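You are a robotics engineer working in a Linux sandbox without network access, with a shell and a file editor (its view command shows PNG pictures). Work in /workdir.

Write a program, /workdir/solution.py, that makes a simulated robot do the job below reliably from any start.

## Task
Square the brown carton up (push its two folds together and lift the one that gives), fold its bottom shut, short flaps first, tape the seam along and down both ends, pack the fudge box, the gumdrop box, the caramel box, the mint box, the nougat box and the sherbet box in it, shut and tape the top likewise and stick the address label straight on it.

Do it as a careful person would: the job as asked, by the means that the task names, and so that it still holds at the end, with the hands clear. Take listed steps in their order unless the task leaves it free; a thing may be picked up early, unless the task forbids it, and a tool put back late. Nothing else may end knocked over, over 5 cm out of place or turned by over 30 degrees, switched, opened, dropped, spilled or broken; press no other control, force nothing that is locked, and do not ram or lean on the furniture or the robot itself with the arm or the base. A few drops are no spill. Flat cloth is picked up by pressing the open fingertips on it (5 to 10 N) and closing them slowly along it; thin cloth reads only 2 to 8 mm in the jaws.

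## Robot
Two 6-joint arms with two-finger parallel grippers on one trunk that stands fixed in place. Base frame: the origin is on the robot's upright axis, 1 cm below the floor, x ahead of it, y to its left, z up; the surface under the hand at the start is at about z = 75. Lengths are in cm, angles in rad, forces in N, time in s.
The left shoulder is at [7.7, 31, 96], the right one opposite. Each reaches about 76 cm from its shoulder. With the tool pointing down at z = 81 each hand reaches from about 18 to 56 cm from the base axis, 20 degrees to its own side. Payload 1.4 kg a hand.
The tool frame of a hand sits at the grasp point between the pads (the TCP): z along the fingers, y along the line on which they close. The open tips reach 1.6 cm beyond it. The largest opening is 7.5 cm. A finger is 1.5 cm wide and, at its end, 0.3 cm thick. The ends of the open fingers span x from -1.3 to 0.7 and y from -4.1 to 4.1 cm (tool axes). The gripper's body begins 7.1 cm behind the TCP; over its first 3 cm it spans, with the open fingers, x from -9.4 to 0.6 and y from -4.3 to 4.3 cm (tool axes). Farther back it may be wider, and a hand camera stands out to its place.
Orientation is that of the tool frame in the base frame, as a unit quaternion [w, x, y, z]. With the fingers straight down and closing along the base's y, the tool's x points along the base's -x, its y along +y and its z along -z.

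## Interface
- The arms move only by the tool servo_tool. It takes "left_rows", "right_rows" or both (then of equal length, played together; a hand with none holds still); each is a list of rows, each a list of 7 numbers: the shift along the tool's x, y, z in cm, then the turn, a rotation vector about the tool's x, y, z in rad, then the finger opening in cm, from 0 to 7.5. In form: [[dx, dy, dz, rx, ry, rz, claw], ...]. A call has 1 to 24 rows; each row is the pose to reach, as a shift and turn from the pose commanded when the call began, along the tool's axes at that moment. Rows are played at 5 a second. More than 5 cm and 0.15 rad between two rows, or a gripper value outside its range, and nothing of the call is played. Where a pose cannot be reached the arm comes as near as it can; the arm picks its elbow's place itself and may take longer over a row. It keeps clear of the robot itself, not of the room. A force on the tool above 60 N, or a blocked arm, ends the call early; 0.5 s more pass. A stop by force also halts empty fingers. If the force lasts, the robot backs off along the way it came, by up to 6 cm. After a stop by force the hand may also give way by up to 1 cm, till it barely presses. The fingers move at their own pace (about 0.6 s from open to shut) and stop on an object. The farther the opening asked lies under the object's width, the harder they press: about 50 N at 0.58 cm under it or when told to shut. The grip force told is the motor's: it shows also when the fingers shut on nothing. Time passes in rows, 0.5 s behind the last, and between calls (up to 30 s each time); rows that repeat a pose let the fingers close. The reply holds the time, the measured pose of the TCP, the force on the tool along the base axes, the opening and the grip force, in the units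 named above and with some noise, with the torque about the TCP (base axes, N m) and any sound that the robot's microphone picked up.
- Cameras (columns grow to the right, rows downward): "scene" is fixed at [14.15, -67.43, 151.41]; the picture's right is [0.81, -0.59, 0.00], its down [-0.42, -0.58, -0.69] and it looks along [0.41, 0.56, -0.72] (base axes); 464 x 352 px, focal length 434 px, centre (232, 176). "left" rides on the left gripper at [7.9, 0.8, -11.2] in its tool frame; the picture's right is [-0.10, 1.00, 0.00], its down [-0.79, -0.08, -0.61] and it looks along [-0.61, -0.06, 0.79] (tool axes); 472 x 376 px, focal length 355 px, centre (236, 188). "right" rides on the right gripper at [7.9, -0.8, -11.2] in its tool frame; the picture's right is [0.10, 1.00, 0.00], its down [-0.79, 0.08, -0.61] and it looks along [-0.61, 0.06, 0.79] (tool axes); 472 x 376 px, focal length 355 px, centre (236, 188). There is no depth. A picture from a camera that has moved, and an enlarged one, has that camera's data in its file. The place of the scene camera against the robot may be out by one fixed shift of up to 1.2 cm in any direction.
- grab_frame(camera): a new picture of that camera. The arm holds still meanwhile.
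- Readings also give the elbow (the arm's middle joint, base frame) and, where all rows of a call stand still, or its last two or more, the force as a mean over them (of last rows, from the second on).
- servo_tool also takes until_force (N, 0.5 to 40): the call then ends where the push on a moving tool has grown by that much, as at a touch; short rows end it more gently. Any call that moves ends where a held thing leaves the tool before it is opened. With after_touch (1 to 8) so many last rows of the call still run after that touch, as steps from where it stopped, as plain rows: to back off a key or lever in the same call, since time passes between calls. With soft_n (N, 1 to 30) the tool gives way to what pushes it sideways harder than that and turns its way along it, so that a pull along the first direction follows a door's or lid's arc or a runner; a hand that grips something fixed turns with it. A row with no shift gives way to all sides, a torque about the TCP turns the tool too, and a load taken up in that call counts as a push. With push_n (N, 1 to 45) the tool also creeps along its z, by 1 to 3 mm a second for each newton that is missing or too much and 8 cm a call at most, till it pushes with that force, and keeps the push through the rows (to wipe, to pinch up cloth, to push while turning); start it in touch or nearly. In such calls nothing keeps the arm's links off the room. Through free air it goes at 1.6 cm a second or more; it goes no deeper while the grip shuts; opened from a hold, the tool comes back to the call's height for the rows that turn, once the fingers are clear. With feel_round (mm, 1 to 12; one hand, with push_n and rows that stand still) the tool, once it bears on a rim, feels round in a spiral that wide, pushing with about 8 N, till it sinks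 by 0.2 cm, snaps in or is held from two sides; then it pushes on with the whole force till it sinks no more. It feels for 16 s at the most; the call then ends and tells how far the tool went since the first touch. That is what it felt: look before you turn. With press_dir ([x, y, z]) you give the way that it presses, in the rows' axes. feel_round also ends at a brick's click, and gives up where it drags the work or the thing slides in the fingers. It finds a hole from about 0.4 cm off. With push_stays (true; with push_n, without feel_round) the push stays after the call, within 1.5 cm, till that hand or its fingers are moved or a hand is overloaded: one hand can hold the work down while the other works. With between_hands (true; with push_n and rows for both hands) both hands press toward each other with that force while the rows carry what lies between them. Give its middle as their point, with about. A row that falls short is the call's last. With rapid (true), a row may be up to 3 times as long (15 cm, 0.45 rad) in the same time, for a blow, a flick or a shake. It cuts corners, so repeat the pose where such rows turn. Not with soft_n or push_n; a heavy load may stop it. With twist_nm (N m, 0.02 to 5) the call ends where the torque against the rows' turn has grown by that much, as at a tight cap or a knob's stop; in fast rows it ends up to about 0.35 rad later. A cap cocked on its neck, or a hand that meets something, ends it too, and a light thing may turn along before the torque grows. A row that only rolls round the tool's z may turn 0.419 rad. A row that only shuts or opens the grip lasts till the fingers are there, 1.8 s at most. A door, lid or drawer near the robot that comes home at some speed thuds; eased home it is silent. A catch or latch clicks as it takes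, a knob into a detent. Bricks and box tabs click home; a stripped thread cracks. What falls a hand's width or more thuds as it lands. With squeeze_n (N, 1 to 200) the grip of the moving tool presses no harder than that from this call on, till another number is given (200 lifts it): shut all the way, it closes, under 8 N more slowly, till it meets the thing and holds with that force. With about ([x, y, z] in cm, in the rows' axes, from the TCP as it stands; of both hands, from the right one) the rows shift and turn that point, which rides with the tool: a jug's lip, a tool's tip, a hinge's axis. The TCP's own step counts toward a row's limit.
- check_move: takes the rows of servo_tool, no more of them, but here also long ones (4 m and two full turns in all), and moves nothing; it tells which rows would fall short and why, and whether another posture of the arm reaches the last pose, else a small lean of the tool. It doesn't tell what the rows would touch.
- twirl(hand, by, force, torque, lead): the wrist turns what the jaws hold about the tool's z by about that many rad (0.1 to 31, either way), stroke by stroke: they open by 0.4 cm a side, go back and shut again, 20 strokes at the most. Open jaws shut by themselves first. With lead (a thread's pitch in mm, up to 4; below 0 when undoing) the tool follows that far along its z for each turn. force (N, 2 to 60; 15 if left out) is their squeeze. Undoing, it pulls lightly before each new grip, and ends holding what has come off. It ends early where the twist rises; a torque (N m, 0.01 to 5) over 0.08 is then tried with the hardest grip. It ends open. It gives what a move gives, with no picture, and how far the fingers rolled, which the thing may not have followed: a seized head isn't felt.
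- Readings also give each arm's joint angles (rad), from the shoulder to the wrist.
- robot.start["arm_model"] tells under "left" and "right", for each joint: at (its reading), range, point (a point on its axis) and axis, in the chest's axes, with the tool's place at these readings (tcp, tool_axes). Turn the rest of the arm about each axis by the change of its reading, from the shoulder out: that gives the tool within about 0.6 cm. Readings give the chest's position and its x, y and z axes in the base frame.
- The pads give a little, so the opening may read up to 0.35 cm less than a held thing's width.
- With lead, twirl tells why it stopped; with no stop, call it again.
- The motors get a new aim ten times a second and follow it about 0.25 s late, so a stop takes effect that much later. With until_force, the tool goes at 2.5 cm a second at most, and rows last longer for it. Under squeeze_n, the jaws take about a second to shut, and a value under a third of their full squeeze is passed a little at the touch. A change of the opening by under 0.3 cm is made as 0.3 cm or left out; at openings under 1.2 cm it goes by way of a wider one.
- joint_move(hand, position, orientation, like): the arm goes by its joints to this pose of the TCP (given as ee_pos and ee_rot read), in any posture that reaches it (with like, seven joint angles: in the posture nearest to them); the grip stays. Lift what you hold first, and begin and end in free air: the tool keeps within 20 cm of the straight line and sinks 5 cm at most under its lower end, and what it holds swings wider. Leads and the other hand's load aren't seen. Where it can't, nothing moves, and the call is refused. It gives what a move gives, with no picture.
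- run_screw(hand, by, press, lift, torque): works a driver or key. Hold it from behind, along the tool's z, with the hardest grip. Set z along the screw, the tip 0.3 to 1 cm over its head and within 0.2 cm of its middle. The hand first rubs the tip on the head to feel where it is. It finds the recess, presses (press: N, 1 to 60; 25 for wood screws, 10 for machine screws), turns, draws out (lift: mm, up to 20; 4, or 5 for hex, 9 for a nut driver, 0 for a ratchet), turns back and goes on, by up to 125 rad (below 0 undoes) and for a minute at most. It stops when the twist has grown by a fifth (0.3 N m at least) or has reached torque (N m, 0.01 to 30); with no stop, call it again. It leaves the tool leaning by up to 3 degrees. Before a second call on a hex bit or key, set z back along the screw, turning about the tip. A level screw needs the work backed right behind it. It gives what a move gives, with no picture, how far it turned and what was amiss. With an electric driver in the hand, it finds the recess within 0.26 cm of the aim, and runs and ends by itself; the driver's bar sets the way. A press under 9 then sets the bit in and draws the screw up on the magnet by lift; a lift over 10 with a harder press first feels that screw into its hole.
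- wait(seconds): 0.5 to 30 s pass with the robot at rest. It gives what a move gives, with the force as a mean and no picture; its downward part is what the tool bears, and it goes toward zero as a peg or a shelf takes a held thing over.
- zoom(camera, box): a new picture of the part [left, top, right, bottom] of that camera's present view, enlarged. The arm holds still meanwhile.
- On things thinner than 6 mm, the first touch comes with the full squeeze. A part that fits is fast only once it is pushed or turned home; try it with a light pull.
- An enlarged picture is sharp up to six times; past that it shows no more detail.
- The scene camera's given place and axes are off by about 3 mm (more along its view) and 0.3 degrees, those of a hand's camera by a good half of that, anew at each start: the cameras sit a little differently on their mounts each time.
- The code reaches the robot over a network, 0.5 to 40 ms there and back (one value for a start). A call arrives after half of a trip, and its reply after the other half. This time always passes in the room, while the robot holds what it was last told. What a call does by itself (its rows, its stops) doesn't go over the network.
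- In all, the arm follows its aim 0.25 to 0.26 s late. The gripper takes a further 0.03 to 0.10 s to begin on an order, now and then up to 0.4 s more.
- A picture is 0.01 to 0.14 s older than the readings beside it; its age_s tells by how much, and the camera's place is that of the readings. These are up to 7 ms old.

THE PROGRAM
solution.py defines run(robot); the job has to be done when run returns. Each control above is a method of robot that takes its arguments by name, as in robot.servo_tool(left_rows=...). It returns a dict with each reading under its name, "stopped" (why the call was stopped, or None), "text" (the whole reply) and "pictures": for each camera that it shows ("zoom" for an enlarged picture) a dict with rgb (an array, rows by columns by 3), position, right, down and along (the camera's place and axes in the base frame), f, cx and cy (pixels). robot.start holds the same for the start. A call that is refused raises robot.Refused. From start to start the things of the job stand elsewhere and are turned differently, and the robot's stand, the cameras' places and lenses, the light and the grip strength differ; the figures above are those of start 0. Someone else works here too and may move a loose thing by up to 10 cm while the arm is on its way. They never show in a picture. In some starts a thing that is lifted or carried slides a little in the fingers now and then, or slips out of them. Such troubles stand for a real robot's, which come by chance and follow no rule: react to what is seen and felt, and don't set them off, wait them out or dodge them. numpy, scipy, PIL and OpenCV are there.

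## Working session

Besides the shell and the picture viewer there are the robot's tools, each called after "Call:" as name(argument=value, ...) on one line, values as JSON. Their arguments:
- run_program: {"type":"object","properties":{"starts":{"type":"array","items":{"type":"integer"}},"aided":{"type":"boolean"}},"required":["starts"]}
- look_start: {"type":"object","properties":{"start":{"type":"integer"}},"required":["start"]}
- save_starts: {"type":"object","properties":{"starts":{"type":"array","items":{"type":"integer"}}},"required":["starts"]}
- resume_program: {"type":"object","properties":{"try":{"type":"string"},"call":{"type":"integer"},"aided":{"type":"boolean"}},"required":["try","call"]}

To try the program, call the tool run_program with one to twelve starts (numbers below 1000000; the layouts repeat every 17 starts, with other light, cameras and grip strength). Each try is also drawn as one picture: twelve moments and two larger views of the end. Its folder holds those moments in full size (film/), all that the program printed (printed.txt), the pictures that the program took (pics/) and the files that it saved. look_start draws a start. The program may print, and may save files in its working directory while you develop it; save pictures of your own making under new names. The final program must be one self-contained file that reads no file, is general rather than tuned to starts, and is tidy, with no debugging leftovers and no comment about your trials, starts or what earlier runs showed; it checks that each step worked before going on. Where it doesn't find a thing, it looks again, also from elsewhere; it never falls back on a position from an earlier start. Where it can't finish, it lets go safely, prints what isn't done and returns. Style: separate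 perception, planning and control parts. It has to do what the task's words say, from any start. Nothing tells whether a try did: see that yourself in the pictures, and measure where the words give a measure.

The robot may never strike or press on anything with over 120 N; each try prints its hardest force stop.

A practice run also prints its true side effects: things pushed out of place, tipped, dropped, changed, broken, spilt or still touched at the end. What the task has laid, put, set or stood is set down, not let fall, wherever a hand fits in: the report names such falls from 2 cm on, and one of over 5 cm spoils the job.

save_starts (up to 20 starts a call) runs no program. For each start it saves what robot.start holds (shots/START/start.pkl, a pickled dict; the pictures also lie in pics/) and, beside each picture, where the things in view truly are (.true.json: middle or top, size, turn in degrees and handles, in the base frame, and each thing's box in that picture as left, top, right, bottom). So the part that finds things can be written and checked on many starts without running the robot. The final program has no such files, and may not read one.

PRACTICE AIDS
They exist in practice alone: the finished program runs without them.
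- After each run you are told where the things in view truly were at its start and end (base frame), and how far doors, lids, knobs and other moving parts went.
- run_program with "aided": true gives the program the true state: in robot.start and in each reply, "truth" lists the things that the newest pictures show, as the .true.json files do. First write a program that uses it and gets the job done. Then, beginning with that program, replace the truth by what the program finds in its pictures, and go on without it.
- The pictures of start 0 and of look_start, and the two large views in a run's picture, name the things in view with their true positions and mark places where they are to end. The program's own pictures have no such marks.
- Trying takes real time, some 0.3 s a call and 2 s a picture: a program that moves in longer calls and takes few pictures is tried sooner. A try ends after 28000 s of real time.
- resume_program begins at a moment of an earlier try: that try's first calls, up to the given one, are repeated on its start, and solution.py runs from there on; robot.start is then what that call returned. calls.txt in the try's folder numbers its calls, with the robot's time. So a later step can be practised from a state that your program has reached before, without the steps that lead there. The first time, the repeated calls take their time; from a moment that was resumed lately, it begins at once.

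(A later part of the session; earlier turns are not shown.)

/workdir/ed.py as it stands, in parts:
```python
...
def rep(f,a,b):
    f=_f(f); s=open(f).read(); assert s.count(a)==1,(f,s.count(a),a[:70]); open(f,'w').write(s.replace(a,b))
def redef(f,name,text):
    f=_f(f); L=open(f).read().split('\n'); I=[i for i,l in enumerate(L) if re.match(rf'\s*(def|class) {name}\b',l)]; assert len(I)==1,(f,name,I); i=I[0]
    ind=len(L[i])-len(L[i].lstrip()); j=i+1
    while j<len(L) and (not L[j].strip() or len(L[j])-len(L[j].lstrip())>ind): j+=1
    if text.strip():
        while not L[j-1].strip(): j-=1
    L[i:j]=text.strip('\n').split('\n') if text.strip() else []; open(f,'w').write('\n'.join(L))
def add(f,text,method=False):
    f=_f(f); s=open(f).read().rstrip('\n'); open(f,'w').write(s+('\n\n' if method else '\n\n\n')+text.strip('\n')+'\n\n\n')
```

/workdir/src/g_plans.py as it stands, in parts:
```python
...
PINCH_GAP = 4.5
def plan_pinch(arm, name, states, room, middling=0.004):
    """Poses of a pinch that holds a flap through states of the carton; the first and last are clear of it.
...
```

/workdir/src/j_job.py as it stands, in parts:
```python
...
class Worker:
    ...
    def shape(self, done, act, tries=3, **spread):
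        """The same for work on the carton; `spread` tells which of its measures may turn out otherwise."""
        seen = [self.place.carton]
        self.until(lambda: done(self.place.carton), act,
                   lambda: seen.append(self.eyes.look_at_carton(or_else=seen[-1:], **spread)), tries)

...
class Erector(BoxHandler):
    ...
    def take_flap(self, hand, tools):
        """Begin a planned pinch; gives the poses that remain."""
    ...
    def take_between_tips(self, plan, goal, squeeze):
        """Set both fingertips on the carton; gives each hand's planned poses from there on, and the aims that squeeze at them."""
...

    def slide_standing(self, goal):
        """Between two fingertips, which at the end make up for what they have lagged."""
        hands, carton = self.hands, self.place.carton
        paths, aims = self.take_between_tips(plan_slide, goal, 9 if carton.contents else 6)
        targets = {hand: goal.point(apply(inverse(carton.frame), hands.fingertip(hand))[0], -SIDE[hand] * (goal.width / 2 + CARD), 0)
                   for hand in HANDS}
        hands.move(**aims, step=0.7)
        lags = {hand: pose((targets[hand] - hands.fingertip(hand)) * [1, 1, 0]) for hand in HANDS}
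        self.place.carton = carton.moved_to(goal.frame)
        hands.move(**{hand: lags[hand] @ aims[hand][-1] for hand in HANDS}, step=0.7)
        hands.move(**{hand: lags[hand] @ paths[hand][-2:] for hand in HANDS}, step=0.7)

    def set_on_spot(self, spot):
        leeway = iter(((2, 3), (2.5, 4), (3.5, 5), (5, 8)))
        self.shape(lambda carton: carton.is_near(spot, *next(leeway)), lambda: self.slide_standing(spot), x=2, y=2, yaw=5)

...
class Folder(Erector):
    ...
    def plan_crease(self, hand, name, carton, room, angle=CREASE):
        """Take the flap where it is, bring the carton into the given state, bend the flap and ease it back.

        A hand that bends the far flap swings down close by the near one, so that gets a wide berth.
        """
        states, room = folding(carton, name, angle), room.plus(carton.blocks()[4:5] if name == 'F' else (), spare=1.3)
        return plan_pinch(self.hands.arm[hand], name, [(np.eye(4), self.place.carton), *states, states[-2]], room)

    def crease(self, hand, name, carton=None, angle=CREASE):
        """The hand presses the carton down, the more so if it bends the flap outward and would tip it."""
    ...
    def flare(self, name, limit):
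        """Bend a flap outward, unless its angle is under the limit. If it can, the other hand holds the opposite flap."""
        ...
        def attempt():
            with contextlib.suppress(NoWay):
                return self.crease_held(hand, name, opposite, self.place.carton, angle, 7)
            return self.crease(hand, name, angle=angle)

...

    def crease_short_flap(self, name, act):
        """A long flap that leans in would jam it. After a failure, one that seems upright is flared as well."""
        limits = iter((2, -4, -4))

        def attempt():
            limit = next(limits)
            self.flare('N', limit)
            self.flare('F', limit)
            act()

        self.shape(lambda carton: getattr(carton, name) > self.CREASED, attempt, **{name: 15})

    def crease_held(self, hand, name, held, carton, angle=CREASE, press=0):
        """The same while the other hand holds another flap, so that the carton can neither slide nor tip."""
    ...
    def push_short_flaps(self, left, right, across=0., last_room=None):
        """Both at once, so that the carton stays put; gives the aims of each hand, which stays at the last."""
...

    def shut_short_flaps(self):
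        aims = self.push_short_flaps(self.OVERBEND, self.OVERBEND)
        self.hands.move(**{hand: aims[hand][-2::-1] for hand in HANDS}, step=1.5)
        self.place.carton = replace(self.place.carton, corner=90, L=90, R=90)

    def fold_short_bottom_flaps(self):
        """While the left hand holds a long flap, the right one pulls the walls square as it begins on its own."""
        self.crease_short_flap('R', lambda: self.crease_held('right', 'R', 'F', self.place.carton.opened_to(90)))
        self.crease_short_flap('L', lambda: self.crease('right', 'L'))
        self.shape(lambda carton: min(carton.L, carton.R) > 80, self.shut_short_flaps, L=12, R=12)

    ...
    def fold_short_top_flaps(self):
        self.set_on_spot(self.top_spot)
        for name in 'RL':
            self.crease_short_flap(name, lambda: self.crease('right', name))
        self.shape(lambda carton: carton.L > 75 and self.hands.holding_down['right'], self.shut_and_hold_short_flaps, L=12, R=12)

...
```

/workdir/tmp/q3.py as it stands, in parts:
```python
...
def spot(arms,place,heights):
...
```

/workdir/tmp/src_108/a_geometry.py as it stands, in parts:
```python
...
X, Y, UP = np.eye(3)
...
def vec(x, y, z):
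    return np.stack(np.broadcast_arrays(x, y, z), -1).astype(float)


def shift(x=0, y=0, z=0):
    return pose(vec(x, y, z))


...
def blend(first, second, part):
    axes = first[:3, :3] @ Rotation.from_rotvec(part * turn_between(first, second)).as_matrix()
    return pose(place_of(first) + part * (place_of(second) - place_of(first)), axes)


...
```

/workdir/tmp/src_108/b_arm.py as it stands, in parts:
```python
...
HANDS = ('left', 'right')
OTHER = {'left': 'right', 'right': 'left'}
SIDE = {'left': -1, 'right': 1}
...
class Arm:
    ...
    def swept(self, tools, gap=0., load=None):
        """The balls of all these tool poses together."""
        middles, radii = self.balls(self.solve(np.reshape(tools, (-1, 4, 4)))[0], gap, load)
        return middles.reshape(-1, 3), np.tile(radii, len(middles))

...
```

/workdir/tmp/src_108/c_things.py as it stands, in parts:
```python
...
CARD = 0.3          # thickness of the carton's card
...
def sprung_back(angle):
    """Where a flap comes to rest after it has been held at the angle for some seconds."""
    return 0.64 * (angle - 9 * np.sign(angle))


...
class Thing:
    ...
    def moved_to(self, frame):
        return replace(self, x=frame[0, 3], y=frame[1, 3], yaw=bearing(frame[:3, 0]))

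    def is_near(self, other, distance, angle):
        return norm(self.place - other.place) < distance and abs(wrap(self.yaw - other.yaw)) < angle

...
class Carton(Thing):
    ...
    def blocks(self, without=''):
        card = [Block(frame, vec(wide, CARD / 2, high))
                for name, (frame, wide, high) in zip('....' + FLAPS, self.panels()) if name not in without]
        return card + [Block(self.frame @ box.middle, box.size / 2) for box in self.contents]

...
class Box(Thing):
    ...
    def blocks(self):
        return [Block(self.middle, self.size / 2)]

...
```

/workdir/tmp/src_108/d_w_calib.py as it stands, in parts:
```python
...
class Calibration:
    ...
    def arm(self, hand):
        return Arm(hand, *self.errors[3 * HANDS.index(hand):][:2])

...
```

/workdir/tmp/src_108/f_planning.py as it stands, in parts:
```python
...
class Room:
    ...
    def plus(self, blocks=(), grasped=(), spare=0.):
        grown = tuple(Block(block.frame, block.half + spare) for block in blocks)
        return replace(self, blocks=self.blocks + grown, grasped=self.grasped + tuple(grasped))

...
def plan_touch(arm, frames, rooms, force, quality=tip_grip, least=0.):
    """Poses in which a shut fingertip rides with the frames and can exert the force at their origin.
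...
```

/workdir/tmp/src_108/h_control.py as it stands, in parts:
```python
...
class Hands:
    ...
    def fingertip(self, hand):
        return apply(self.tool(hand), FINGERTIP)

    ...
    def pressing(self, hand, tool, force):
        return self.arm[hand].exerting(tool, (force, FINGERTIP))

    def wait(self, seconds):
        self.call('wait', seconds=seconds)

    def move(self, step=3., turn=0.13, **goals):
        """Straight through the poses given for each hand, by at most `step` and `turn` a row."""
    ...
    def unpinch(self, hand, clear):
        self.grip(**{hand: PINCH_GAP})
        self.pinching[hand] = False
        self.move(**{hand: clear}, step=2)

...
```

Call:
resume_program(try="108_start128", call=348, aided=true)

```text
start 128: the program ran to its end; ended at 767 s after 148 calls; force stops 0; side effects: none; picture: runs/109_start128/film.png
truly, at the start (base frame, cm): brown carton middle [47.4, -7.9, 73.6], turned -95.0 degrees; fudge box middle [37.1, 10.5, 75.2], turned 0.0 degrees; brown carton inside top [43.0, -7.5, 82.3], turned -95.0 degrees; gumdrop box middle [39.6, 21.1, 74.9], turned -3.0 degrees; caramel box middle [49.8, 20.9, 75.1], turned 105.0 degrees; mint box middle [71.9, 11.1, 74.6], turned -58.0 degrees; nougat box middle [51.1, 11.0, 74.9], turned 88.0 degrees; sherbet box middle [52.2, 33.8, 75.0], turned -160.0 degrees; address label middle [70.2, -36.0, 81.0], turned -91.0 degrees; brown carton front bottom flap middle [38.1, -7.1, 73.6], turned to 0.0 degrees (shut 90.0, open 0.0); brown carton back bottom flap middle [36.6, -24.0, 74.6], turned to 0.0 degrees (shut 90.0, open 0.0); brown carton left bottom flap middle [38.8, -3.6, 74.3], turned to 0.0 degrees (shut 90.0, open 0.0);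 brown carton back wall middle [46.0, -24.8, 74.6], turned to 178.0 degrees (shut 90.0, open 0.0); brown carton left wall middle [47.7, -4.4, 74.3], turned to 2.0 degrees (shut 90.0, open 0.0); brown carton front top flap middle [56.8, -8.7, 73.6], turned to 0.0 degrees (shut 90.0, open 0.0); brown carton left top flap middle [56.7, -5.2, 74.3], turned to 0.0 degrees (shut 90.0, open 0.0)
truly, at the end (base frame, cm): brown carton middle [36.7, -14.6, 87.1], turned -37.0 degrees; brown carton inside top [41.9, -7.7, 91.6], turned -37.0 degrees; gumdrop box middle [45.7, 41.9, 74.9], turned 108.0 degrees; caramel box middle [42.9, 31.5, 75.1], turned 93.0 degrees; mint box middle [57.5, 22.5, 74.6], turned -97.0 degrees; nougat box middle [59.1, 42.1, 74.9], turned 104.0 degrees; sherbet box middle [52.2, 33.8, 75.0], turned -160.0 degrees; address label middle [70.2, -36.0, 81.0], turned -91.0 degrees; brown carton front bottom flap middle [36.3, -15.1, 96.4], turned to -8.7 degrees (shut 90.0, open 0.0); brown carton left bottom flap middle [35.0, -2.7, 94.7], turned to 47.3 degrees (shut 90.0, open 0.0); brown carton left wall middle [32.6, -0.6, 87.1], turned to 86.6 degrees (shut 90.0, open 0.0); brown carton back bottom flap middle [48.3, -0.9, 96.4], turned to -7.7 degrees (shut 90.0, open 0.0); brown carton right bottom flap middle [49.7, -13.3, 94.7], turned to 46.8 degrees (shut 90.0, open 0.0); brown carton back wall middle [48.0, -1.4, 87.1], turned to 93.4 degrees (shut 90.0, open 0.0); brown carton front top flap middle [36.7, -14.6, 77.7], turned to -0.5 degrees (shut 90.0, open 0.0); brown carton left top flap middle [32.6, -0.6, 78.1], turned to 0.1 degrees (shut 90.0, open 0.0)
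truly, parts that move: brown carton front bottom flap turns from 90 (shut) to 0 (open) degrees: 0 at the start, -21 to 2.8 on the way, -8.7 at the end; brown carton back bottom flap turns from 90 (shut) to 0 (open) degrees: 0 at the start, -21.4 to 0 on the way, -7.7 at the end; brown carton left bottom flap turns from 90 (shut) to 0 (open) degrees: 0 at the start, -0.6 to 81 on the way, 47.3 at the end; brown carton back wall turns from 90 (shut) to 0 (open) degrees: 178 at the start, 45 to 178 on the way, 93.4 at the end; brown carton left wall turns from 90 (shut) to 0 (open) degrees: 2 at the start, 2 to 135 on the way, 86.6 at the end; brown carton front top flap turns from 90 (shut) to 0 (open) degrees: 0 at the start, -2 to 4.1 on the way, -0.5 at the end; brown carton left top flap turns from 90 (shut) to 0 (open) degrees: 0 at the start, 0 to 0.1 on the way, 0.1 at the end; brown carton back top flap turns from 90 (shut) to 0 (open) degrees: 0 at the start, 0 to 2.2 on the way, 1.4 at the end
FAILED fold the short bottom flaps 495 Trouble('it did not work in several tries') until:2273 < shape:2278 < fold_short_bottom_flaps:2865 < _g:3316 < run:3285
```

```bash
cd /workdir && grep -v "let_go\|draw_back\|sync\|unpinch\|take_flap\|crease" runs/109_start128/log.txt | cut -c1-190 | head -64
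```

```text
   357 took T(42.9,-9.0,-40) t0 c80 bb-5
   358 . _sq:9 | l tip -2.3 8.8 23.8 lag 0.9 -0.8 1.3 F 2 1 0 g0.3/52 | r tip 10.6 1.3 23.1 lag -1.7 0.6 0.3 F 2 1 -0 g0.3/51
   359 sq 90 3 d15.0/15.3 T(41.7,-8.2,-39) t0 c88 bb-5
   360 . _sq:9 | l tip -4.7 8.6 23.9 lag 1.5 -1.0 1.9 F 1 1 1 g0.3/53 | r tip 9.2 1.3 23.2 lag -2.5 0.9 0.4 F 1 -2 -1 g0.3/52
   361 sq 98 4.5 d15.7/16.2 T(40.7,-7.5,-39) t0 c95 bb-5
   362 . _sq:9 | l tip -6.9 8.3 23.9 lag 2.0 -1.2 2.5 F 1 2 -0 g0.3/52 | r tip 7.9 1.3 23.2 lag -3.3 0.9 0.5 F 1 -5 -3 g0.3/52
   364 sq 106 6 d16.4/17.0 T(39.7,-6.7,-38) t0 c102 bb-5
   365 . _sq:9 | l tip -5.0 8.8 23.7 lag 1.3 -0.7 1.5 F -3 -1 1 g0.3/52 | r tip 9.0 1.3 23.1 lag -1.4 0.5 0.4 F 4 2 1 g0.3/52
   366 sq 98 3 d15.9/16.2 T(40.5,-7.2,-38) t0 c96 bb-5
   367 . _sq:9 | l tip -2.7 9.1 23.7 lag 0.2 -0.1 0.3 F -3 0 -2 g0.3/52 | r tip 10.7 1.1 23.1 lag -0.1 0.0 0.2 F 1 1 -0 g0.3/52
   368 sq 90 0 d15.6/15.3 T(41.6,-8.0,-39) t0 c89 bb-5
  377 see(41.8,-7.8,-38) c88 F-4 | T(41.7,-7.9,-39) t0 c89 bb-5
  397 see(41.5,-8.1,-38) c89 N3 R26 F-5 | T(41.6,-8.1,-39) t0 c88 bb-5 rb26
  417 see(41.5,-8.0,-37) c87 N-6 R26 F-5 | T(41.7,-8.0,-38) t0 c88 bb-6 fb-8 rb26
  431 see(41.9,-8.1,-37) c86 N-7 R26 F-5 L25 | T(41.9,-8.1,-38) t0 c86 bb-6 fb-8 lb25 rb26
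   435 . push_short_flaps:14/0 | l tip -8.5 -0.4 23.2 lag 0.9 0.0 0.1 F -7 1 -1 g0.0/40 | r tip 8.8 0.1 23.1 lag -1.3 0.1 -0.0 F 4 -1 2 g0.0/40
   436    = T(41.9,-8.1,-38) t0 c86 bb-6 fb-8 lb38 rb38
         23.2 23.1 z13.7 inK [-8.5  0.4 -9.4] [ 8.8 -0.2 -9.4]
   437 . push_short_flaps:14/1 | l tip -6.8 -0.5 21.3 lag 0.7 -0.1 -0.6 F -6 1 2 g0.0/40 | r tip 7.3 0.2 21.5 lag -1.5 -0.2 -1.1 F 3 -2 4 g0.0/39
   438    = T(41.9,-8.1,-38) t0 c86 bb-6 fb-8 lb60 rb60
         21.3 21.5 z13.7 inK [-6.8  0.5 -7.6] [ 7.4 -0.3 -7.7]
   439 . push_short_flaps:14/2 | l tip -6.2 -0.3 19.6 lag 0.0 -0.2 -1.7 F -4 1 4 g0.0/40 | r tip 6.9 0.5 20.2 lag -1.1 -0.4 -2.4 F 1 -3 6 g0.0/40
   440    = T(42.0,-7.9,-38) t0 c86 bb-6 fb-8 lb76 rb73
         19.6 20.2 z13.7 inK [-6.1  0.5 -5.9] [ 6.9 -0.4 -6.5]
   441 . push_short_flaps:14/3 | l tip -6.2 0.2 19.4 lag -0.7 -0.6 -3.9 F -1 0 11 g0.0/40 | r tip 6.9 1.2 19.6 lag -0.2 -1.0 -4.3 F 4 -2 14 g0.0/40
   442    = T(42.5,-7.3,-38) t0 c86 bb-8 fb-9 lb77 rb76
         19.4 19.6 z13.6 inK [-6.2  0.7 -5.7] [ 6.9 -0.3 -6. ]
   443 . push_short_flaps:14/4 | l tip -6.2 0.7 19.1 lag -2.3 -0.9 -5.5 F -3 2 16 g0.0/40 | r tip 6.9 1.7 19.4 lag 1.3 -1.5 -5.9 F 0 -1 18 g0.0/39
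   444    = T(42.8,-7.0,-38) t0 c86 bb-9 fb-10 lb78 rb77
         19.1 19.4 z13.6 inK [-6.2  0.8 -5.5] [ 6.9 -0.4 -5.8]
   445 . push_short_flaps:14/5 | l tip -6.6 1.1 18.7 lag -4.6 -1.2 -6.6 F 5 2 21 g0.0/40 | r tip 7.1 2.0 18.9 lag 3.5 -1.8 -6.6 F -6 -1 24 g0.0/39
   446    = T(43.0,-6.7,-38) t0 c86 bb-10 fb-10 lb78 rb78
         18.7 18.9 z13.5 inK [-6.6  0.7 -5.2] [ 7.1 -0.3 -5.4]
   448 . shut_short_flaps:2 | l tip -12.3 -0.1 24.7 lag 0.2 0.1 0.2 F 3 -1 0 g0.0/40 | r tip 12.0 0.2 24.9 lag -0.0 -0.2 -0.1 F -2 -0 -2 g0.0/39
  453 see(41.9,-8.0,-38) c84 N-9 R54 F-7 L54 | T(41.9,-7.9,-38) t0 c86 bb-8 fb-9 lb47 rb46
   456 . push_short_flaps:14/0 | l tip -6.6 -0.4 20.5 lag 0.6 -0.2 -0.1 F -6 1 -1 g0.0/40 | r tip 6.5 0.6 20.8 lag -0.6 -0.3 -0.5 F 3 2 4 g0.0/39
   457    = T(41.9,-7.9,-38) t0 c86 bb-8 fb-9 lb67 rb71
         20.5 20.8 z13.7 inK [-6.6  0.5 -6.8] [ 6.5 -0.6 -7.1]
   458 . push_short_flaps:14/1 | l tip -6.4 -0.1 19.7 lag 0.2 -0.5 -1.9 F -0 -0 10 g0.0/40 | r tip 6.3 1.1 20.2 lag -0.7 -1.0 -2.6 F 5 0 12 g0.0/39
   459    = T(42.2,-7.6,-37) t0 c86 bb-9 fb-9 lb74 rb74
         19.7 20.2 z13.7 inK [-6.3  0.5 -6. ] [ 6.4 -0.6 -6.5]
   460 . push_short_flaps:14/2 | l tip -6.4 -0.1 19.5 lag -0.4 -0.5 -3.6 F -5 1 11 g0.0/40 | r tip 6.4 1.5 20.0 lag -0.2 -1.4 -4.1 F -1 -6 9 g0.0/39
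   461    = T(42.4,-7.3,-38) t0 c86 bb-10 fb-9 lb75 rb75
         19.5 20.0 z13.7 inK [-6.4  0.9 -5.9] [ 6.4 -0.6 -6.3]
   462 . push_short_flaps:14/3 | l tip -6.4 0.8 19.3 lag -1.4 -1.2 -4.9 F -3 2 15 g0.0/40 | r tip 6.5 2.2 19.7 lag 0.8 -2.1 -5.4 F -3 -7 13 g0.0/40
   463    = T(42.8,-6.7,-37) t0 c86 bb-10 fb-10 lb76 rb76
         19.3 19.7 z13.6 inK [-6.4  0.8 -5.7] [ 6.5 -0.6 -6.1]
   464 . push_short_flaps:14/4 | l tip -6.5 1.1 19.0 lag -2.7 -1.4 -5.9 F -4 2 19 g0.0/40 | r tip 6.8 2.5 19.3 lag 2.0 -2.2 -6.2 F -6 -6 19 g0.0/40
   465    = T(43.0,-6.5,-38) t0 c86 bb-10 fb-11 lb77 rb76
         19.0 19.3 z13.5 inK [-6.4  0.8 -5.5] [ 6.8 -0.6 -5.8]
   466 . push_short_flaps:14/5 | l tip -6.8 1.1 18.7 lag -4.4 -1.3 -6.6 F 4 3 24 g0.0/40 | r tip 6.9 2.5 19.1 lag 3.8 -2.3 -6.8 F -8 -1 22 g0.0/40
   467    = T(43.0,-6.5,-38) t0 c86 bb-11 fb-12 lb77 rb76
         18.7 19.1 z13.5 inK [-6.7  0.7 -5.2] [ 6.9 -0.6 -5.6]
   469 . shut_short_flaps:2 | l tip -9.0 -0.1 23.9 lag -0.0 -0.2 0.2 F 4 1 1 g0.0/40 | r tip 9.0 0.3 23.9 lag -0.1 0.0 0.2 F -1 -1 -2 g0.0/39
  474 see(42.1,-7.9,-37) c85 N-9 R53 F-7 L53 | T(42.1,-7.8,-38) t0 c86 bb-8 fb-9 lb47 rb46
   477 . push_short_flaps:14/0 | l tip -6.2 -0.3 20.7 lag 0.2 -0.2 -0.2 F -8 2 -2 g0.0/40 | r tip 6.9 0.4 20.8 lag -1.0 -0.1 -0.4 F 2 -1 3 g0.0/39
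   478    = T(42.1,-7.8,-37) t0 c86 bb-8 fb-9 lb67 rb68
         20.7 20.8 z13.7 inK [-6.2  0.4 -7. ] [ 6.9 -0.4 -7.1]
   479 . push_short_flaps:14/1 | l tip -5.9 -0.2 19.6 lag -0.3 -0.3 -1.7 F -1 1 8 g0.0/40 | r tip 6.6 0.7 20.0 lag -1.1 -0.8 -2.3 F 2 -1 9 g0.0/39
   480    = T(42.3,-7.6,-37) t0 c86 bb-8 fb-9 ft-2 lb78 rb76
         19.6 20.0 z13.7 inK [-5.9  0.6 -5.9] [ 6.7 -0.4 -6.3]
   481 . push_short_flaps:14/2 | l tip -5.9 0.1 19.4 lag -0.8 -0.6 -3.4 F -4 1 11 g0.0/40 | r tip 6.7 1.3 19.8 lag -0.5 -1.3 -3.9 F 0 -2 12 g0.0/39
   482    = T(42.7,-7.1,-37) t0 c86 bb-8 fb-9 lb78 rb77
         19.4 19.8 z13.7 inK [-5.9  0.9 -5.7] [ 6.7 -0.3 -6.1]
```

```bash
cd /workdir && export PYTHONPATH=$PYTHONPATH:. OMP_NUM_THREADS=1 OPENBLAS_NUM_THREADS=1 && cat > tmp/e1.py <<'EOF'
from ed import *
rep('j_',"return self.crease_held(hand, name, opposite, self.place.carton, angle, 7)","return self.crease_held(hand, name, opposite, angle)")
redef('j_','crease_short_flap','''    def crease_short_flap(self, name):
        """A long flap that leans in would jam it. After a failure, one that seems upright is flared as well."""
        limits = iter((2, -4, -4))

        def attempt():
            limit = next(limits)
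            self.flare('N', limit)
            self.flare('F', limit)
            self.crease('right', name)

        self.shape(lambda carton: getattr(carton, name) > self.CREASED, attempt, **{name: 15})
''')
redef('j_','crease_held','''    def crease_held(self, hand, name, held, angle):
        """The same while the other hand holds another flap, so that the carton can neither slide nor tip."""
        hands, other, carton = self.hands, OTHER[hand], self.place.carton
        room = self.room(carton)
        room = replace(room, balls=hands.arm[hand].swept(self.plan_crease(hand, name, carton, room, angle), PINCH_GAP))
        tools = plan_pinch(hands.arm[other], held, [(np.eye(4), carton)], room)
        self.take_flap(other, tools)
        hands.move(**{other: hands.pressing(other, tools[1], -7 * UP)}, step=1)
        self.crease(hand, name, angle=angle)
        hands.move(**{other: tools[1]}, step=1)
        hands.unpinch(other, tools[2])

    def pull_square(self):
        """By two flaps, draw the open carton to its spot, and its walls past square so that they stay square."""
        hands, carton = self.hands, self.place.carton
        square = replace(carton.moved_to(self.spot.frame), corner=90)
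        states = [(np.eye(4), state) for state in (carton, square, replace(square, corner=102 if carton.corner < 90 else 84), square)]
        paths = {'right': plan_pinch(hands.arm['right'], 'R', states, self.room(carton))}
        room = replace(self.room(carton), balls=hands.arm['right'].swept(paths['right'], PINCH_GAP))
        paths['left'] = plan_pinch(hands.arm['left'], 'F', states, room)
        paths = {hand: self.take_flap(hand, paths[hand]) for hand in HANDS}
        self.place.carton = square
        hands.move(**{hand: paths[hand][:2] for hand in HANDS}, step=0.7, turn=0.05)
        hands.wait(4)
        hands.move(**{hand: paths[hand][2] for hand in HANDS}, step=0.7, turn=0.05)
        for hand in ('right', 'left'):
            hands.unpinch(hand, paths[hand][3])
''')
redef('j_','shut_short_flaps','''    def shut_short_flaps(self):
        """Unless the walls are square, the flaps' corners wedge against the long flaps."""
        with contextlib.suppress(Trouble):
            self.shape(lambda carton: abs(carton.corner - 90) < 2 and carton.is_near(self.spot, 3, 8), self.pull_square, 2, corner=3)
        hands, carton = self.hands, self.place.carton
        aims = self.push_short_flaps(self.OVERBEND, self.OVERBEND)
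        left, right = (90 if hands.fingertip(hand)[2] < carton.table + carton.rim - 2 else sprung_back(85) for hand in HANDS)
        hands.move(**{hand: aims[hand][-2::-1] for hand in HANDS}, step=1.5)
        self.place.carton = replace(carton, L=left, R=right)
''')
redef('j_','fold_short_bottom_flaps','''    def fold_short_bottom_flaps(self):
        for name in 'RL':
            self.crease_short_flap(name)
        self.shape(lambda carton: min(carton.L, carton.R) > 80, self.shut_short_flaps, 4, L=12, R=12)
''')
rep('j_',"self.crease_short_flap(name, lambda: self.crease('right', name))","self.crease_short_flap(name)")
# turning the loaded carton
add('g_','''def plan_turn(arm, hand, carton, goal, room, push):
    """The same for a fingertip that turns the carton on the spot, pushing near one end of the wall."""
    along = 0.35 * carton.length * SIDE[hand] * np.sign(goal.yaw - carton.yaw)
    ways = [carton, carton, goal, goal]
    frames = [way.frame @ shift(along, -SIDE[hand] * (carton.width / 2 + CARD + out), carton.rim - 3.5)
              for way, out in zip(ways, (2, 0, 0, 2))]
    return plan_touch(arm, frames, [room.plus(way.blocks()) for way in ways], vec(0, SIDE[hand] * push, 0), tip_lead)
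''')
EOF
python tmp/e1.py; cat ed.py | head -40; ./show sprung_back carton_spread is_near plan_roll; grep -n "^def " src/g_plans.py | awk -F'[ (]' '{printf "%s ", $2}'
```

```text
"""rep(file, old, new) / redef(file, name, text): edit helpers"""
import re,glob
def _f(f): return glob.glob(f'/workdir/src/{f}*.py')[0] if '/' not in f else f
def rep(f,a,b):
    f=_f(f); s=open(f).read(); assert s.count(a)==1,(f,s.count(a),a[:70]); open(f,'w').write(s.replace(a,b))
def redef(f,name,text):
    f=_f(f); L=open(f).read().split('\n'); I=[i for i,l in enumerate(L) if re.match(rf'\s*(def|class) {name}\b',l)]; assert len(I)==1,(f,name,I); i=I[0]
    ind=len(L[i])-len(L[i].lstrip()); j=i+1
    while j<len(L) and (not L[j].strip() or len(L[j])-len(L[j].lstrip())>ind): j+=1
    if text.strip():
        while not L[j-1].strip(): j-=1
    L[i:j]=text.strip('\n').split('\n') if text.strip() else []; open(f,'w').write('\n'.join(L))
def add(f,text,method=False):
    f=_f(f); s=open(f).read().rstrip('\n'); open(f,'w').write(s+('\n\n' if method else '\n\n\n')+text.strip('\n')+'\n\n\n')
# c_things.py
def sprung_back(angle):
    """Where a flap comes to rest after it has been held at the angle for some seconds."""
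    return 0.64 * (angle - 9 * np.sign(angle))
# e_find.py
def carton_spread(expected, given, wider):
    """By how much each measure may be off. Once a fit has failed, every flap is in doubt."""
    spread = dict(x=1.5, y=1.5, yaw=4, corner=0.05 if expected.other_end_shut else 3.5)
    if not expected.lying:
        spread.update({name: 2 * wider for name in FLAPS if wider > 1 or (name in 'NF' and getattr(expected, name) < 15)})
    return {name: sigma * wider for name, sigma in {**spread, **given}.items()}
# c_things.py
    def is_near(self, other, distance, angle):
        return norm(self.place - other.place) < distance and abs(wrap(self.yaw - other.yaw)) < angle
# g_plans.py
def plan_roll(arm, hand, carton, goal, room, squeeze):
    """Poses of the fingertip on this hand's end wall; the first and last are clear of it.

    The carton is tilted onto its far edge, drawn back, and laid over that edge at the goal. The left
    fingertip grips and turns with it until it is past its balance; the right one is a smooth pivot.
    """
    first, last = carton.frame @ shift(y=carton.width / 2 + CARD), goal.frame @ shift(y=-carton.top / 2)
    most, quality = (60, tip_grip) if hand == 'left' else (0, tip_glide)
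    frames, rooms = [], []
    for tilt, part, out in [(0, 0, 3), (0, 0, 0.6), (10, 0, 0.6), *((tilt, 1, 0.6) for tilt in (10, 28, 44, 60, 75, 90)), (90, 1, 3)]:
        lift = np.interp(tilt, (10, 28, 60, 90), (0, 1, 1, -0.6))
        motion = blend(first, last, part) @ shift(z=lift) @ rot_x(-tilt) @ inverse(first)
        frames.append(motion @ carton.frame @ shift(SIDE[hand] * (carton.end + out), -4, 14) @ rot_x(max(0, tilt - most)))
        rooms.append(room.plus(Block(motion @ block.frame, block.half) for block in carton.blocks()))
    return plan_touch(arm, frames, rooms, -SIDE[hand] * squeeze * X, quality)
from_above rate_gun_grasps plan_gun_grasp gun_load gun_on_seam rate_work_spots plan_closing_spot plan_packing_spot plan_gun_rest plan_squaring_spot plan_rolling_spot fold_touch fold_clasp fold_straddle plan_fold_pitch flap_pinch plan_pinch folding standing_up plan_slide plan_roll box_grasps box_load rate_picks rate_hands plan_transfer busy_ground free_spots handover_spots awkwardness plan_nudge plan_box_nudge plan_gun_nudge plan_drag plan_flap_push plan_flap_press plan_far_hold plan_seam_hold packing_place plan_entry label_pinch peeling plan_labelling plan_rubbing plan_turn 
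```

```bash
cd /workdir && export PYTHONPATH=$PYTHONPATH:. OMP_NUM_THREADS=1 OPENBLAS_NUM_THREADS=1 && cat > tmp/e1.py <<'EOF'
from ed import *
redef('g_','plan_turn','')
redef('g_','plan_slide','''def wall_touches(hand, carton, goal, along, room):
    """A point on a long wall as the standing carton goes to the goal, and the rooms; the first and last are clear of it.

    The left hand has the far wall, the right one the near wall.
    """
    ways = [carton.moved_to(blend(carton.frame, goal.frame, part)) for part in (0, 0, 0.5, 1, 1)]
    frames = [way.frame @ shift(along, -SIDE[hand] * (carton.width / 2 + CARD + out), carton.rim - 3.5)
              for way, out in zip(ways, (3, 0, 0, 0, 3))]
    return frames, [room.plus(way.blocks()) for way in ways]


def plan_slide(arm, hand, carton, goal, room, squeeze):
    """Poses in which a gripping fingertip takes the carton along by the middle of a wall."""
    frames, rooms = wall_touches(hand, carton, goal, 0, room)
    with contextlib.suppress(NoWay):
        return plan_touch(arm, frames, rooms, SIDE[hand] * squeeze * Y, least=0.2)
    return plan_touch(arm, frames, rooms, SIDE[hand] * squeeze * Y)


def plan_turn(arm, hand, carton, goal, room, squeeze):
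    """Poses in which a fingertip turns the carton on the spot, by one end of a wall."""
    along = 0.35 * carton.length * SIDE[hand] * np.sign(goal.yaw - carton.yaw)
    return plan_touch(arm, *wall_touches(hand, carton, goal, along, room), SIDE[hand] * squeeze * Y, tip_lead)
''')
rep('j_','''    def slide_standing(self, goal):
        """Between two fingertips, which at the end make up for what they have lagged."""
        hands, carton = self.hands, self.place.carton
        paths, aims = self.take_between_tips(plan_slide, goal, 9 if carton.contents else 6)
''','''    def shift_standing(self, plan, goal, squeeze):
        """Between two fingertips, which at the end make up for what they have lagged."""
        hands, carton = self.hands, self.place.carton
        paths, aims = self.take_between_tips(plan, goal, squeeze)
''')
redef('j_','set_on_spot','''    def bring_toward(self, spot):
        """A full carton would skew if it were turned by the middles of its walls, so it is first slid and then turned."""
        carton = self.place.carton
        if carton.is_near(spot, 2, 90):
            with contextlib.suppress(NoWay):
                return self.shift_standing(plan_turn, replace(carton, yaw=spot.yaw), 1)
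        elif carton.contents:
            spot = replace(spot, yaw=carton.yaw)
        return self.shift_standing(plan_slide, spot, 9 if carton.contents else 6)

    def set_on_spot(self, spot):
        leeway = iter(((2, 3), (2, 3), (2.5, 4), (3.5, 5), (5, 8)))
        self.shape(lambda carton: carton.is_near(spot, *next(leeway)), lambda: self.bring_toward(spot), 4, x=2, y=2, yaw=5)
''')
EOF
python tmp/e1.py; tail -5 src/g_plans.py; echo '{"until":6}' > dev.json; ./build; grep -n "slide_standing" src/*.py tmp/dry_more.py; cat tmp/dry_more.py
```

```text
    corners = label.face @ pose(rectangle(label.LENGTH + 1, label.WIDTH - 1))
    strokes = plan_touch(arms[hand], corners, room, -force * UP, tip_glide)
    corner = carton.point(-0.44 * SIDE[hand] * carton.length, 0.3 * SIDE[hand] * carton.width, carton.top)
    return hand, strokes[0], plan_hold(arms[OTHER[hand]], corner, replace(room, balls=arms[hand].swept(strokes)), 10, 4)

_ro=Taper.roller
def _roller(s):
    r=_ro(s)
    if r[0]>10: r[0]=13.5 if len(s.dev.setdefault('n',[]))%9<5 else 10
    return r
def _roller(s):
    r=_ro(s); fr=sys._getframe(1)
    if fr.f_code.co_name=='tape_first_half': r[0]=11 if 'edge' in fr.f_locals else 13.5
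    return r
Taper.roller=_roller
def _cb(s):
    if not s.glance('left',np.mean([b.place for b in s.place.boxes.values()],0),(38,55),steepness=55): OUT.append('noview boxes')
Eyes.check_boxes=_cb
_hd=Worker.hold_down; _lo=Worker.lift_off
def _hold(s,h,t,*a): s.dev['held'+h]=t; _hd(s,h,t,*a)
def _lift(s,h,height):
    t=s.dev.pop('held'+h,None)
    if t is not None: s.hands.move(**{h:t})
    _lo(s,h,height)
Worker.hold_down=_hold; Worker.lift_off=_lift
_ft=Hands.fingertip
def _tip(s,h):
    fr=sys._getframe(1); L={**sys._getframe(2).f_locals,**fr.f_locals}
    return L['targets'][h] if 'targets' in L else _ft(s,h)
Hands.fingertip=_tip
def _gg(s,h,w): s.grip(**{h:w}); return True
Hands.grip_gently=_gg
```

Call:
resume_program(try="108_start128", call=348, aided=true)

```text
start 128: the program ran to its end; ended at 761 s after 113 calls; force stops 0; side effects: none; picture: runs/110_start128/film.png
truly, at the start (base frame, cm): brown carton middle [47.4, -7.9, 73.6], turned -95.0 degrees; fudge box middle [37.1, 10.5, 75.2], turned 0.0 degrees; brown carton inside top [43.0, -7.5, 82.3], turned -95.0 degrees; gumdrop box middle [39.6, 21.1, 74.9], turned -3.0 degrees; caramel box middle [49.8, 20.9, 75.1], turned 105.0 degrees; mint box middle [71.9, 11.1, 74.6], turned -58.0 degrees; nougat box middle [51.1, 11.0, 74.9], turned 88.0 degrees; sherbet box middle [52.2, 33.8, 75.0], turned -160.0 degrees; address label middle [70.2, -36.0, 81.0], turned -91.0 degrees; brown carton front bottom flap middle [38.1, -7.1, 73.6], turned to 0.0 degrees (shut 90.0, open 0.0); brown carton back bottom flap middle [36.6, -24.0, 74.6], turned to 0.0 degrees (shut 90.0, open 0.0); brown carton left bottom flap middle [38.8, -3.6, 74.3], turned to 0.0 degrees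 (shut 90.0, open 0.0); brown carton back wall middle [46.0, -24.8, 74.6], turned to 178.0 degrees (shut 90.0, open 0.0); brown carton left wall middle [47.7, -4.4, 74.3], turned to 2.0 degrees (shut 90.0, open 0.0); brown carton front top flap middle [56.8, -8.7, 73.6], turned to 0.0 degrees (shut 90.0, open 0.0); brown carton left top flap middle [56.7, -5.2, 74.3], turned to 0.0 degrees (shut 90.0, open 0.0)
truly, at the end (base frame, cm): brown carton middle [39.4, -16.1, 87.1], turned -42.0 degrees; fudge box middle [35.3, 40.6, 75.2], turned 111.0 degrees; gumdrop box middle [45.7, 41.9, 74.9], turned 108.0 degrees; caramel box middle [42.9, 31.5, 75.1], turned 93.0 degrees; mint box middle [57.5, 22.5, 74.6], turned -97.0 degrees; nougat box middle [59.1, 42.1, 74.9], turned 104.0 degrees; sherbet box middle [52.2, 33.8, 75.0], turned -160.0 degrees; address label middle [70.2, -36.0, 81.0], turned -91.0 degrees; brown carton left bottom flap middle [39.3, -4.6, 91.4], turned to 94.7 degrees (shut 90.0, open 0.0); brown carton back bottom flap middle [48.9, -6.0, 94.7], turned to 53.5 degrees (shut 90.0, open 0.0); brown carton left wall middle [36.2, -1.7, 87.1], turned to 88.7 degrees (shut 90.0, open 0.0); brown carton front bottom flap middle [41.6, -13.6, 94.8], turned to 52.6 degrees (shut 90.0, open 0.0); brown carton back wall middle [51.2, -3.4, 87.1], turned to 91.3 degrees (shut 90.0, open 0.0); brown carton right bottom flap middle [51.2, -14.9, 91.4], turned to 94.4 degrees (shut 90.0, open 0.0); brown carton left top flap middle [36.2, -1.7, 78.1], turned to 0.1 degrees (shut 90.0, open 0.0); brown carton back top flap middle [51.1, -3.5, 77.7], turned to 1.3 degrees (shut 90.0, open 0.0)
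truly, parts that move: brown carton front bottom flap turns from 90 (shut) to 0 (open) degrees: 0 at the start, -6.7 to 90.4 on the way, 52.6 at the end; brown carton back bottom flap turns from 90 (shut) to 0 (open) degrees: 0 at the start, -7.6 to 90.4 on the way, 53.5 at the end; brown carton left bottom flap turns from 90 (shut) to 0 (open) degrees: 0 at the start, -0.4 to 158.3 on the way, 94.7 at the end; brown carton back wall turns from 90 (shut) to 0 (open) degrees: 178 at the start, 79 to 178 on the way, 91.3 at the end; brown carton left wall turns from 90 (shut) to 0 (open) degrees: 2 at the start, 2 to 101 on the way, 88.7 at the end; brown carton front top flap turns from 90 (shut) to 0 (open) degrees: 0 at the start, 0 to 2.4 on the way, 2 at the end; brown carton left top flap turns from 90 (shut) to 0 (open) degrees: 0 at the start, 0 to 0.1 on the way, 0.1 at the end; brown carton right bottom flap turns from 90 (shut) to 0 (open) degrees: -0.2 at the start, -0.2 to 157.3 on the way, 94.4 at the end
```

```bash
cd /workdir && sed -n '1,/^#5/p' runs/110_start128/log.txt | grep "see\|pull_sq\|push_short\|Trying\|\[" | cut -c1-190; echo == 106;  sed -n '/^#6/,$p' runs/108_start106/log.txt | grep -v "let_go\|draw_back\|sync" | cut -c1-200 | head -70
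```

```text
  364 see(42.9,-8.6,-38) c80 N-2 R24 F-6 | T(42.8,-8.7,-40) t0 c81 bb-8 rb25
  377 see(43.2,-9.1,-42) c83 N-4 R24 F-5 L25 | T(42.9,-9.3,-43) t0 c84 bb-8 lb24 rb25
   384 . pull_square:10 | l tip -4.7 9.0 25.6 lag -0.2 0.1 -0.0 F 3 -1 0 g0.3/52 | r tip 10.3 0.3 22.6 lag -0.2 -0.0 0.1 F 2 4 0 g0.3/52
   386 . pull_square:12 | l tip -3.1 9.2 25.6 lag -0.1 0.1 0.0 F -4 -1 1 g0.3/53 | r tip 10.3 0.8 22.5 lag -0.1 -0.1 0.2 F -1 -5 0 g0.3/52
  395 see(44.8,-9.7,-38) c88 N-3 R24 F-6 L25 | T(44.9,-9.7,-40) t0 c90 bb-6 lb24 rb24
   399 . push_short_flaps:14 | l tip -8.9 -0.1 12.7 lag -2.3 0.2 -0.8 F -1 0 0 g0.0/40 | r tip 9.2 -0.4 12.8 lag 1.5 0.4 -0.4 F -4 -5 2 g0.0/40
  406 see(44.8,-9.7,-40) c89 N-2 R94 F-5 L95 | T(44.8,-9.7,-40) t0 c90 bb-6 lb95 rb95
== 106
#6 fold the long  @541 5s
   550 . take_gun:14 | r tip 27.0 -52.0 5.5 lag 0.0 0.2 -0.0 F 0 -0 1 g7.5/0
   552 . take_gun:17 | r tip 26.9 -51.9 0.3 lag 0.1 0.2 0.1 F 0 0 1 g7.5/0
   554 . take_gun:21 | r tip 27.2 -51.4 10.6 lag 0.7 0.4 1.7 F 0 -0 -6 g2.2/57
   557 start gun centre [ 0.2  0.2 -3. ] handle [ 6.2  0.3 -2.6] roller [18.3 -0.1 -5.8]  T(41.5,-6.6,-38) t0 c88 bb54 fb53 rb97
   560 . hold_down:5 | l tip -5.9 0.0 25.2 lag -0.1 -0.0 0.2 F 4 1 2 g7.5/0
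   561 . hold_down:8 | l tip -6.2 0.0 18.6 lag -5.1 0.6 -5.6 F 1 0 16 g7.4/0
      562 [15.6 -5.7 98. ] [15.4 -0.2 -5.9]
      563 [14.6 -5.7 98. ] [14.4 -0.1 -5.8]
      564 [13.6 -5.7 98.  -5.5] [12.5 -0.3 -5.8]
      565 [13.6 -0.5 98.  -5.5 -1. ] [11.8  0.2  0.7]
      566 [13.6  1.2 98.  -2.5 -1. ] [10.7 -0.6  1.7]
      567 [13.6  1.6 98.  -3.  -1. ] [ 9.1 -0.4  2. ]
      568 [ 9.1  1.2 98.  -0.7 12.5] [ 7.9 -0.5  0.9]
      569 [ 5.6  1.2 98.  -1.3 12.5] [5.2 0.4 0.9]
      570 [ 2.   1.2 98.  -1.3 12.5] [1.8 0.2 0.9]
   571 . lift_off:4 | l tip -6.5 0.1 19.4 lag -0.3 0.0 -0.8 F -4 1 1 g7.5/0
   573 half gun centre [-0.4  0.1 -3.2] handle [ 5.6  0.1 -2.7] roller [1.7 0.3 0.9]  T(41.1,-6.1,-38) t0 c88 bb90 fb54 lb96 rb97
   576 . hold_down:5 | l tip -8.0 6.9 22.3 lag 0.0 -0.1 0.1 F 1 0 2 g0.0/39
   577 . hold_down:8 | l tip -8.3 7.2 18.3 lag -1.3 2.5 -7.6 F 0 1 20 g0.0/39
      578 [-1.4  1.2 85.  -1.  12.5] [-1.6 -0.1  0.9]
      579 [-4.9  1.2 72.  -1.  11.5] [-5.1  0.1  0.9]
      580 [-8.3  1.2 59.  -1.  10.5] [-8.4  0.3  0.8]
      581 [-11.8   1.2  46.   -1.    9.5] [-12.1   0.5   0.8]
      582 [-14.1   1.2  46. ] [-13.8  -0.    1.1]
      583 [-14.1  -2.1  46. ] [-14.4   0.3  -2.2]
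      584 [-13.6  -2.1  46.    5.5   0.5] [-12.8  -0.7  -2.4]
      585 [-13.6  -5.1  47.    5.5   1. ] [-12.8  -0.4  -5.5]
      586 [-13.6  -6.1  55.    5.5   0.5] [-12.9  -0.1  -6. ]
      587 [-16.6  -6.1  55. ] [-16.4   0.3  -6.4]
      588 [-17.6   7.   70. ] [-17.5   0.4   6.8]
   589 . lift_off:4 | l tip -7.7 6.9 19.7 lag -0.1 0.3 -1.4 F 0 0 2 g0.0/39
   591 end gun centre [-0.1 -0.3 -3.4] handle [ 6.  -0.3 -3. ] roller [-17.5   0.4   6.8]  T(42.3,-6.6,-35) t0 c91 bb54 fb53 lb96 rb97
   595 . lay_gun:3 | r tip 27.5 -51.4 3.4 lag -0.7 -0.4 -3.0 F -4 -2 14 g2.2/57
   597 . lay_gun:6 | r tip 26.7 -51.9 9.3 lag 0.1 0.1 0.1 F -0 1 -1 g6.0/0
  608 see(36.1,-11.9,-60) c91 N54 R95 F55 L101 | T(36.0,-11.9,-61) t0 c91 bb54 fb53 lb95 rb97
   617 . take_gun:14 | r tip 43.2 -30.0 5.5 lag 0.1 0.0 -0.0 F -1 -0 1 g7.5/0
   619 . take_gun:17 | r tip 43.2 -29.9 0.5 lag 0.1 0.0 -0.0 F -2 -2 1 g7.5/0
   621 . take_gun:21 | r tip 43.2 -29.9 10.3 lag 0.6 1.1 1.9 F -1 0 -6 g2.2/58
   624 start gun centre [0.5 0.1 0.5] handle [6.4 0.1 0.5] roller [18.2 -0.1 -5.7]  T(36.0,-11.9,-61) t0 c91 bb54 fb53 rb97
   627 . hold_down:5 | l tip -7.5 -0.2 25.3 lag -0.0 0.2 0.1 F 2 -1 1 g7.5/0
   628 . hold_down:8 | l tip -7.6 -0.0 18.6 lag -5.0 -0.3 -5.5 F 0 -1 18 g7.4/0
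      629 [15.6 -5.7 98. ] [15.6  0.  -5.5]
      630 [14.6 -5.7 98. ] [14.5 -0.  -5.7]
      631 [13.6 -5.7 98.  -5.5] [12.6 -0.3 -5.8]
      632 [13.6 -0.5 98.  -5.5 -1. ] [12.6 -0.1 -0.5]
      633 [13.6  1.2 98.  -2.5 -1. ] [11.9 -0.3  1.2]
      634 [13.6  1.6 98.  -3.  -1. ] [ 9.9 -0.5  1.8]
      635 [ 9.9  1.2 98.  -0.7 12.5] [ 8.8 -0.4  1.1]
      636 [ 6.   1.2 98.  -1.3 12.5] [5.8 0.5 1.1]
      637 [ 2.   1.2 98.  -1.3 12.5] [2.  0.3 1.1]
   638 . lift_off:4 | l tip -8.0 -0.1 19.0 lag -0.2 0.1 -0.5 F 2 -1 2 g7.5/0
   640 half gun centre [-0.   0.   0.2] handle [6.  0.1 0.4] roller [2.  0.3 1.1]  T(35.7,-11.2,-61) t0 c91 bb91 fb91 lb98 rb98
   643 . hold_down:5 | l tip -8.1 6.9 22.2 lag 0.1 -0.1 0.2 F 0 1 1 g0.0/40
   644 . hold_down:8 | l tip -8.5 7.0 18.3 lag -3.0 1.1 -8.0 F -2 0 18 g0.0/40
      645 [-1.4  1.2 85.  -1.  12.5] [-1.7  0.1  1.1]
      646 [-4.9  1.2 72.  -1.  11.5] [-5.2  0.7  1.1]
      647 [-8.3  1.2 59.  -1.  10.5] [-8.8  0.4  1.1]
      648 [-11.8   1.2  46.   -1.    9.5] [-12.1   0.2   1. ]
   [649] the left forearm leant on something, up to 7 N
      649 [-14.1   1.2  46. ] [-12.   -1.1   1.6]
   [650] the left forearm leant on something, up to 7 N
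      650 [-14.1  -1.9  46. ] [-11.8  -0.2   1.1]
   [651] heard: rip, snap
      651 [-13.6  -1.9  46.    5.5   0.5] [-6.5 -2.3  1.2]
      652 [-13.6  -4.9  47.    5.5   1. ] [-4.5 -2.7  0.9]
      653 [-13.6  -5.9  55.    5.5   0.5] [-2.4 -2.7  0.8]
      654 [-16.6  -5.9  55. ] [-9.  -0.2  0.6]
   [655] the left forearm leant on something, up to 5 N
      655 [-17.6   7.   70. ] [-17.5   1.3   6.9]
```

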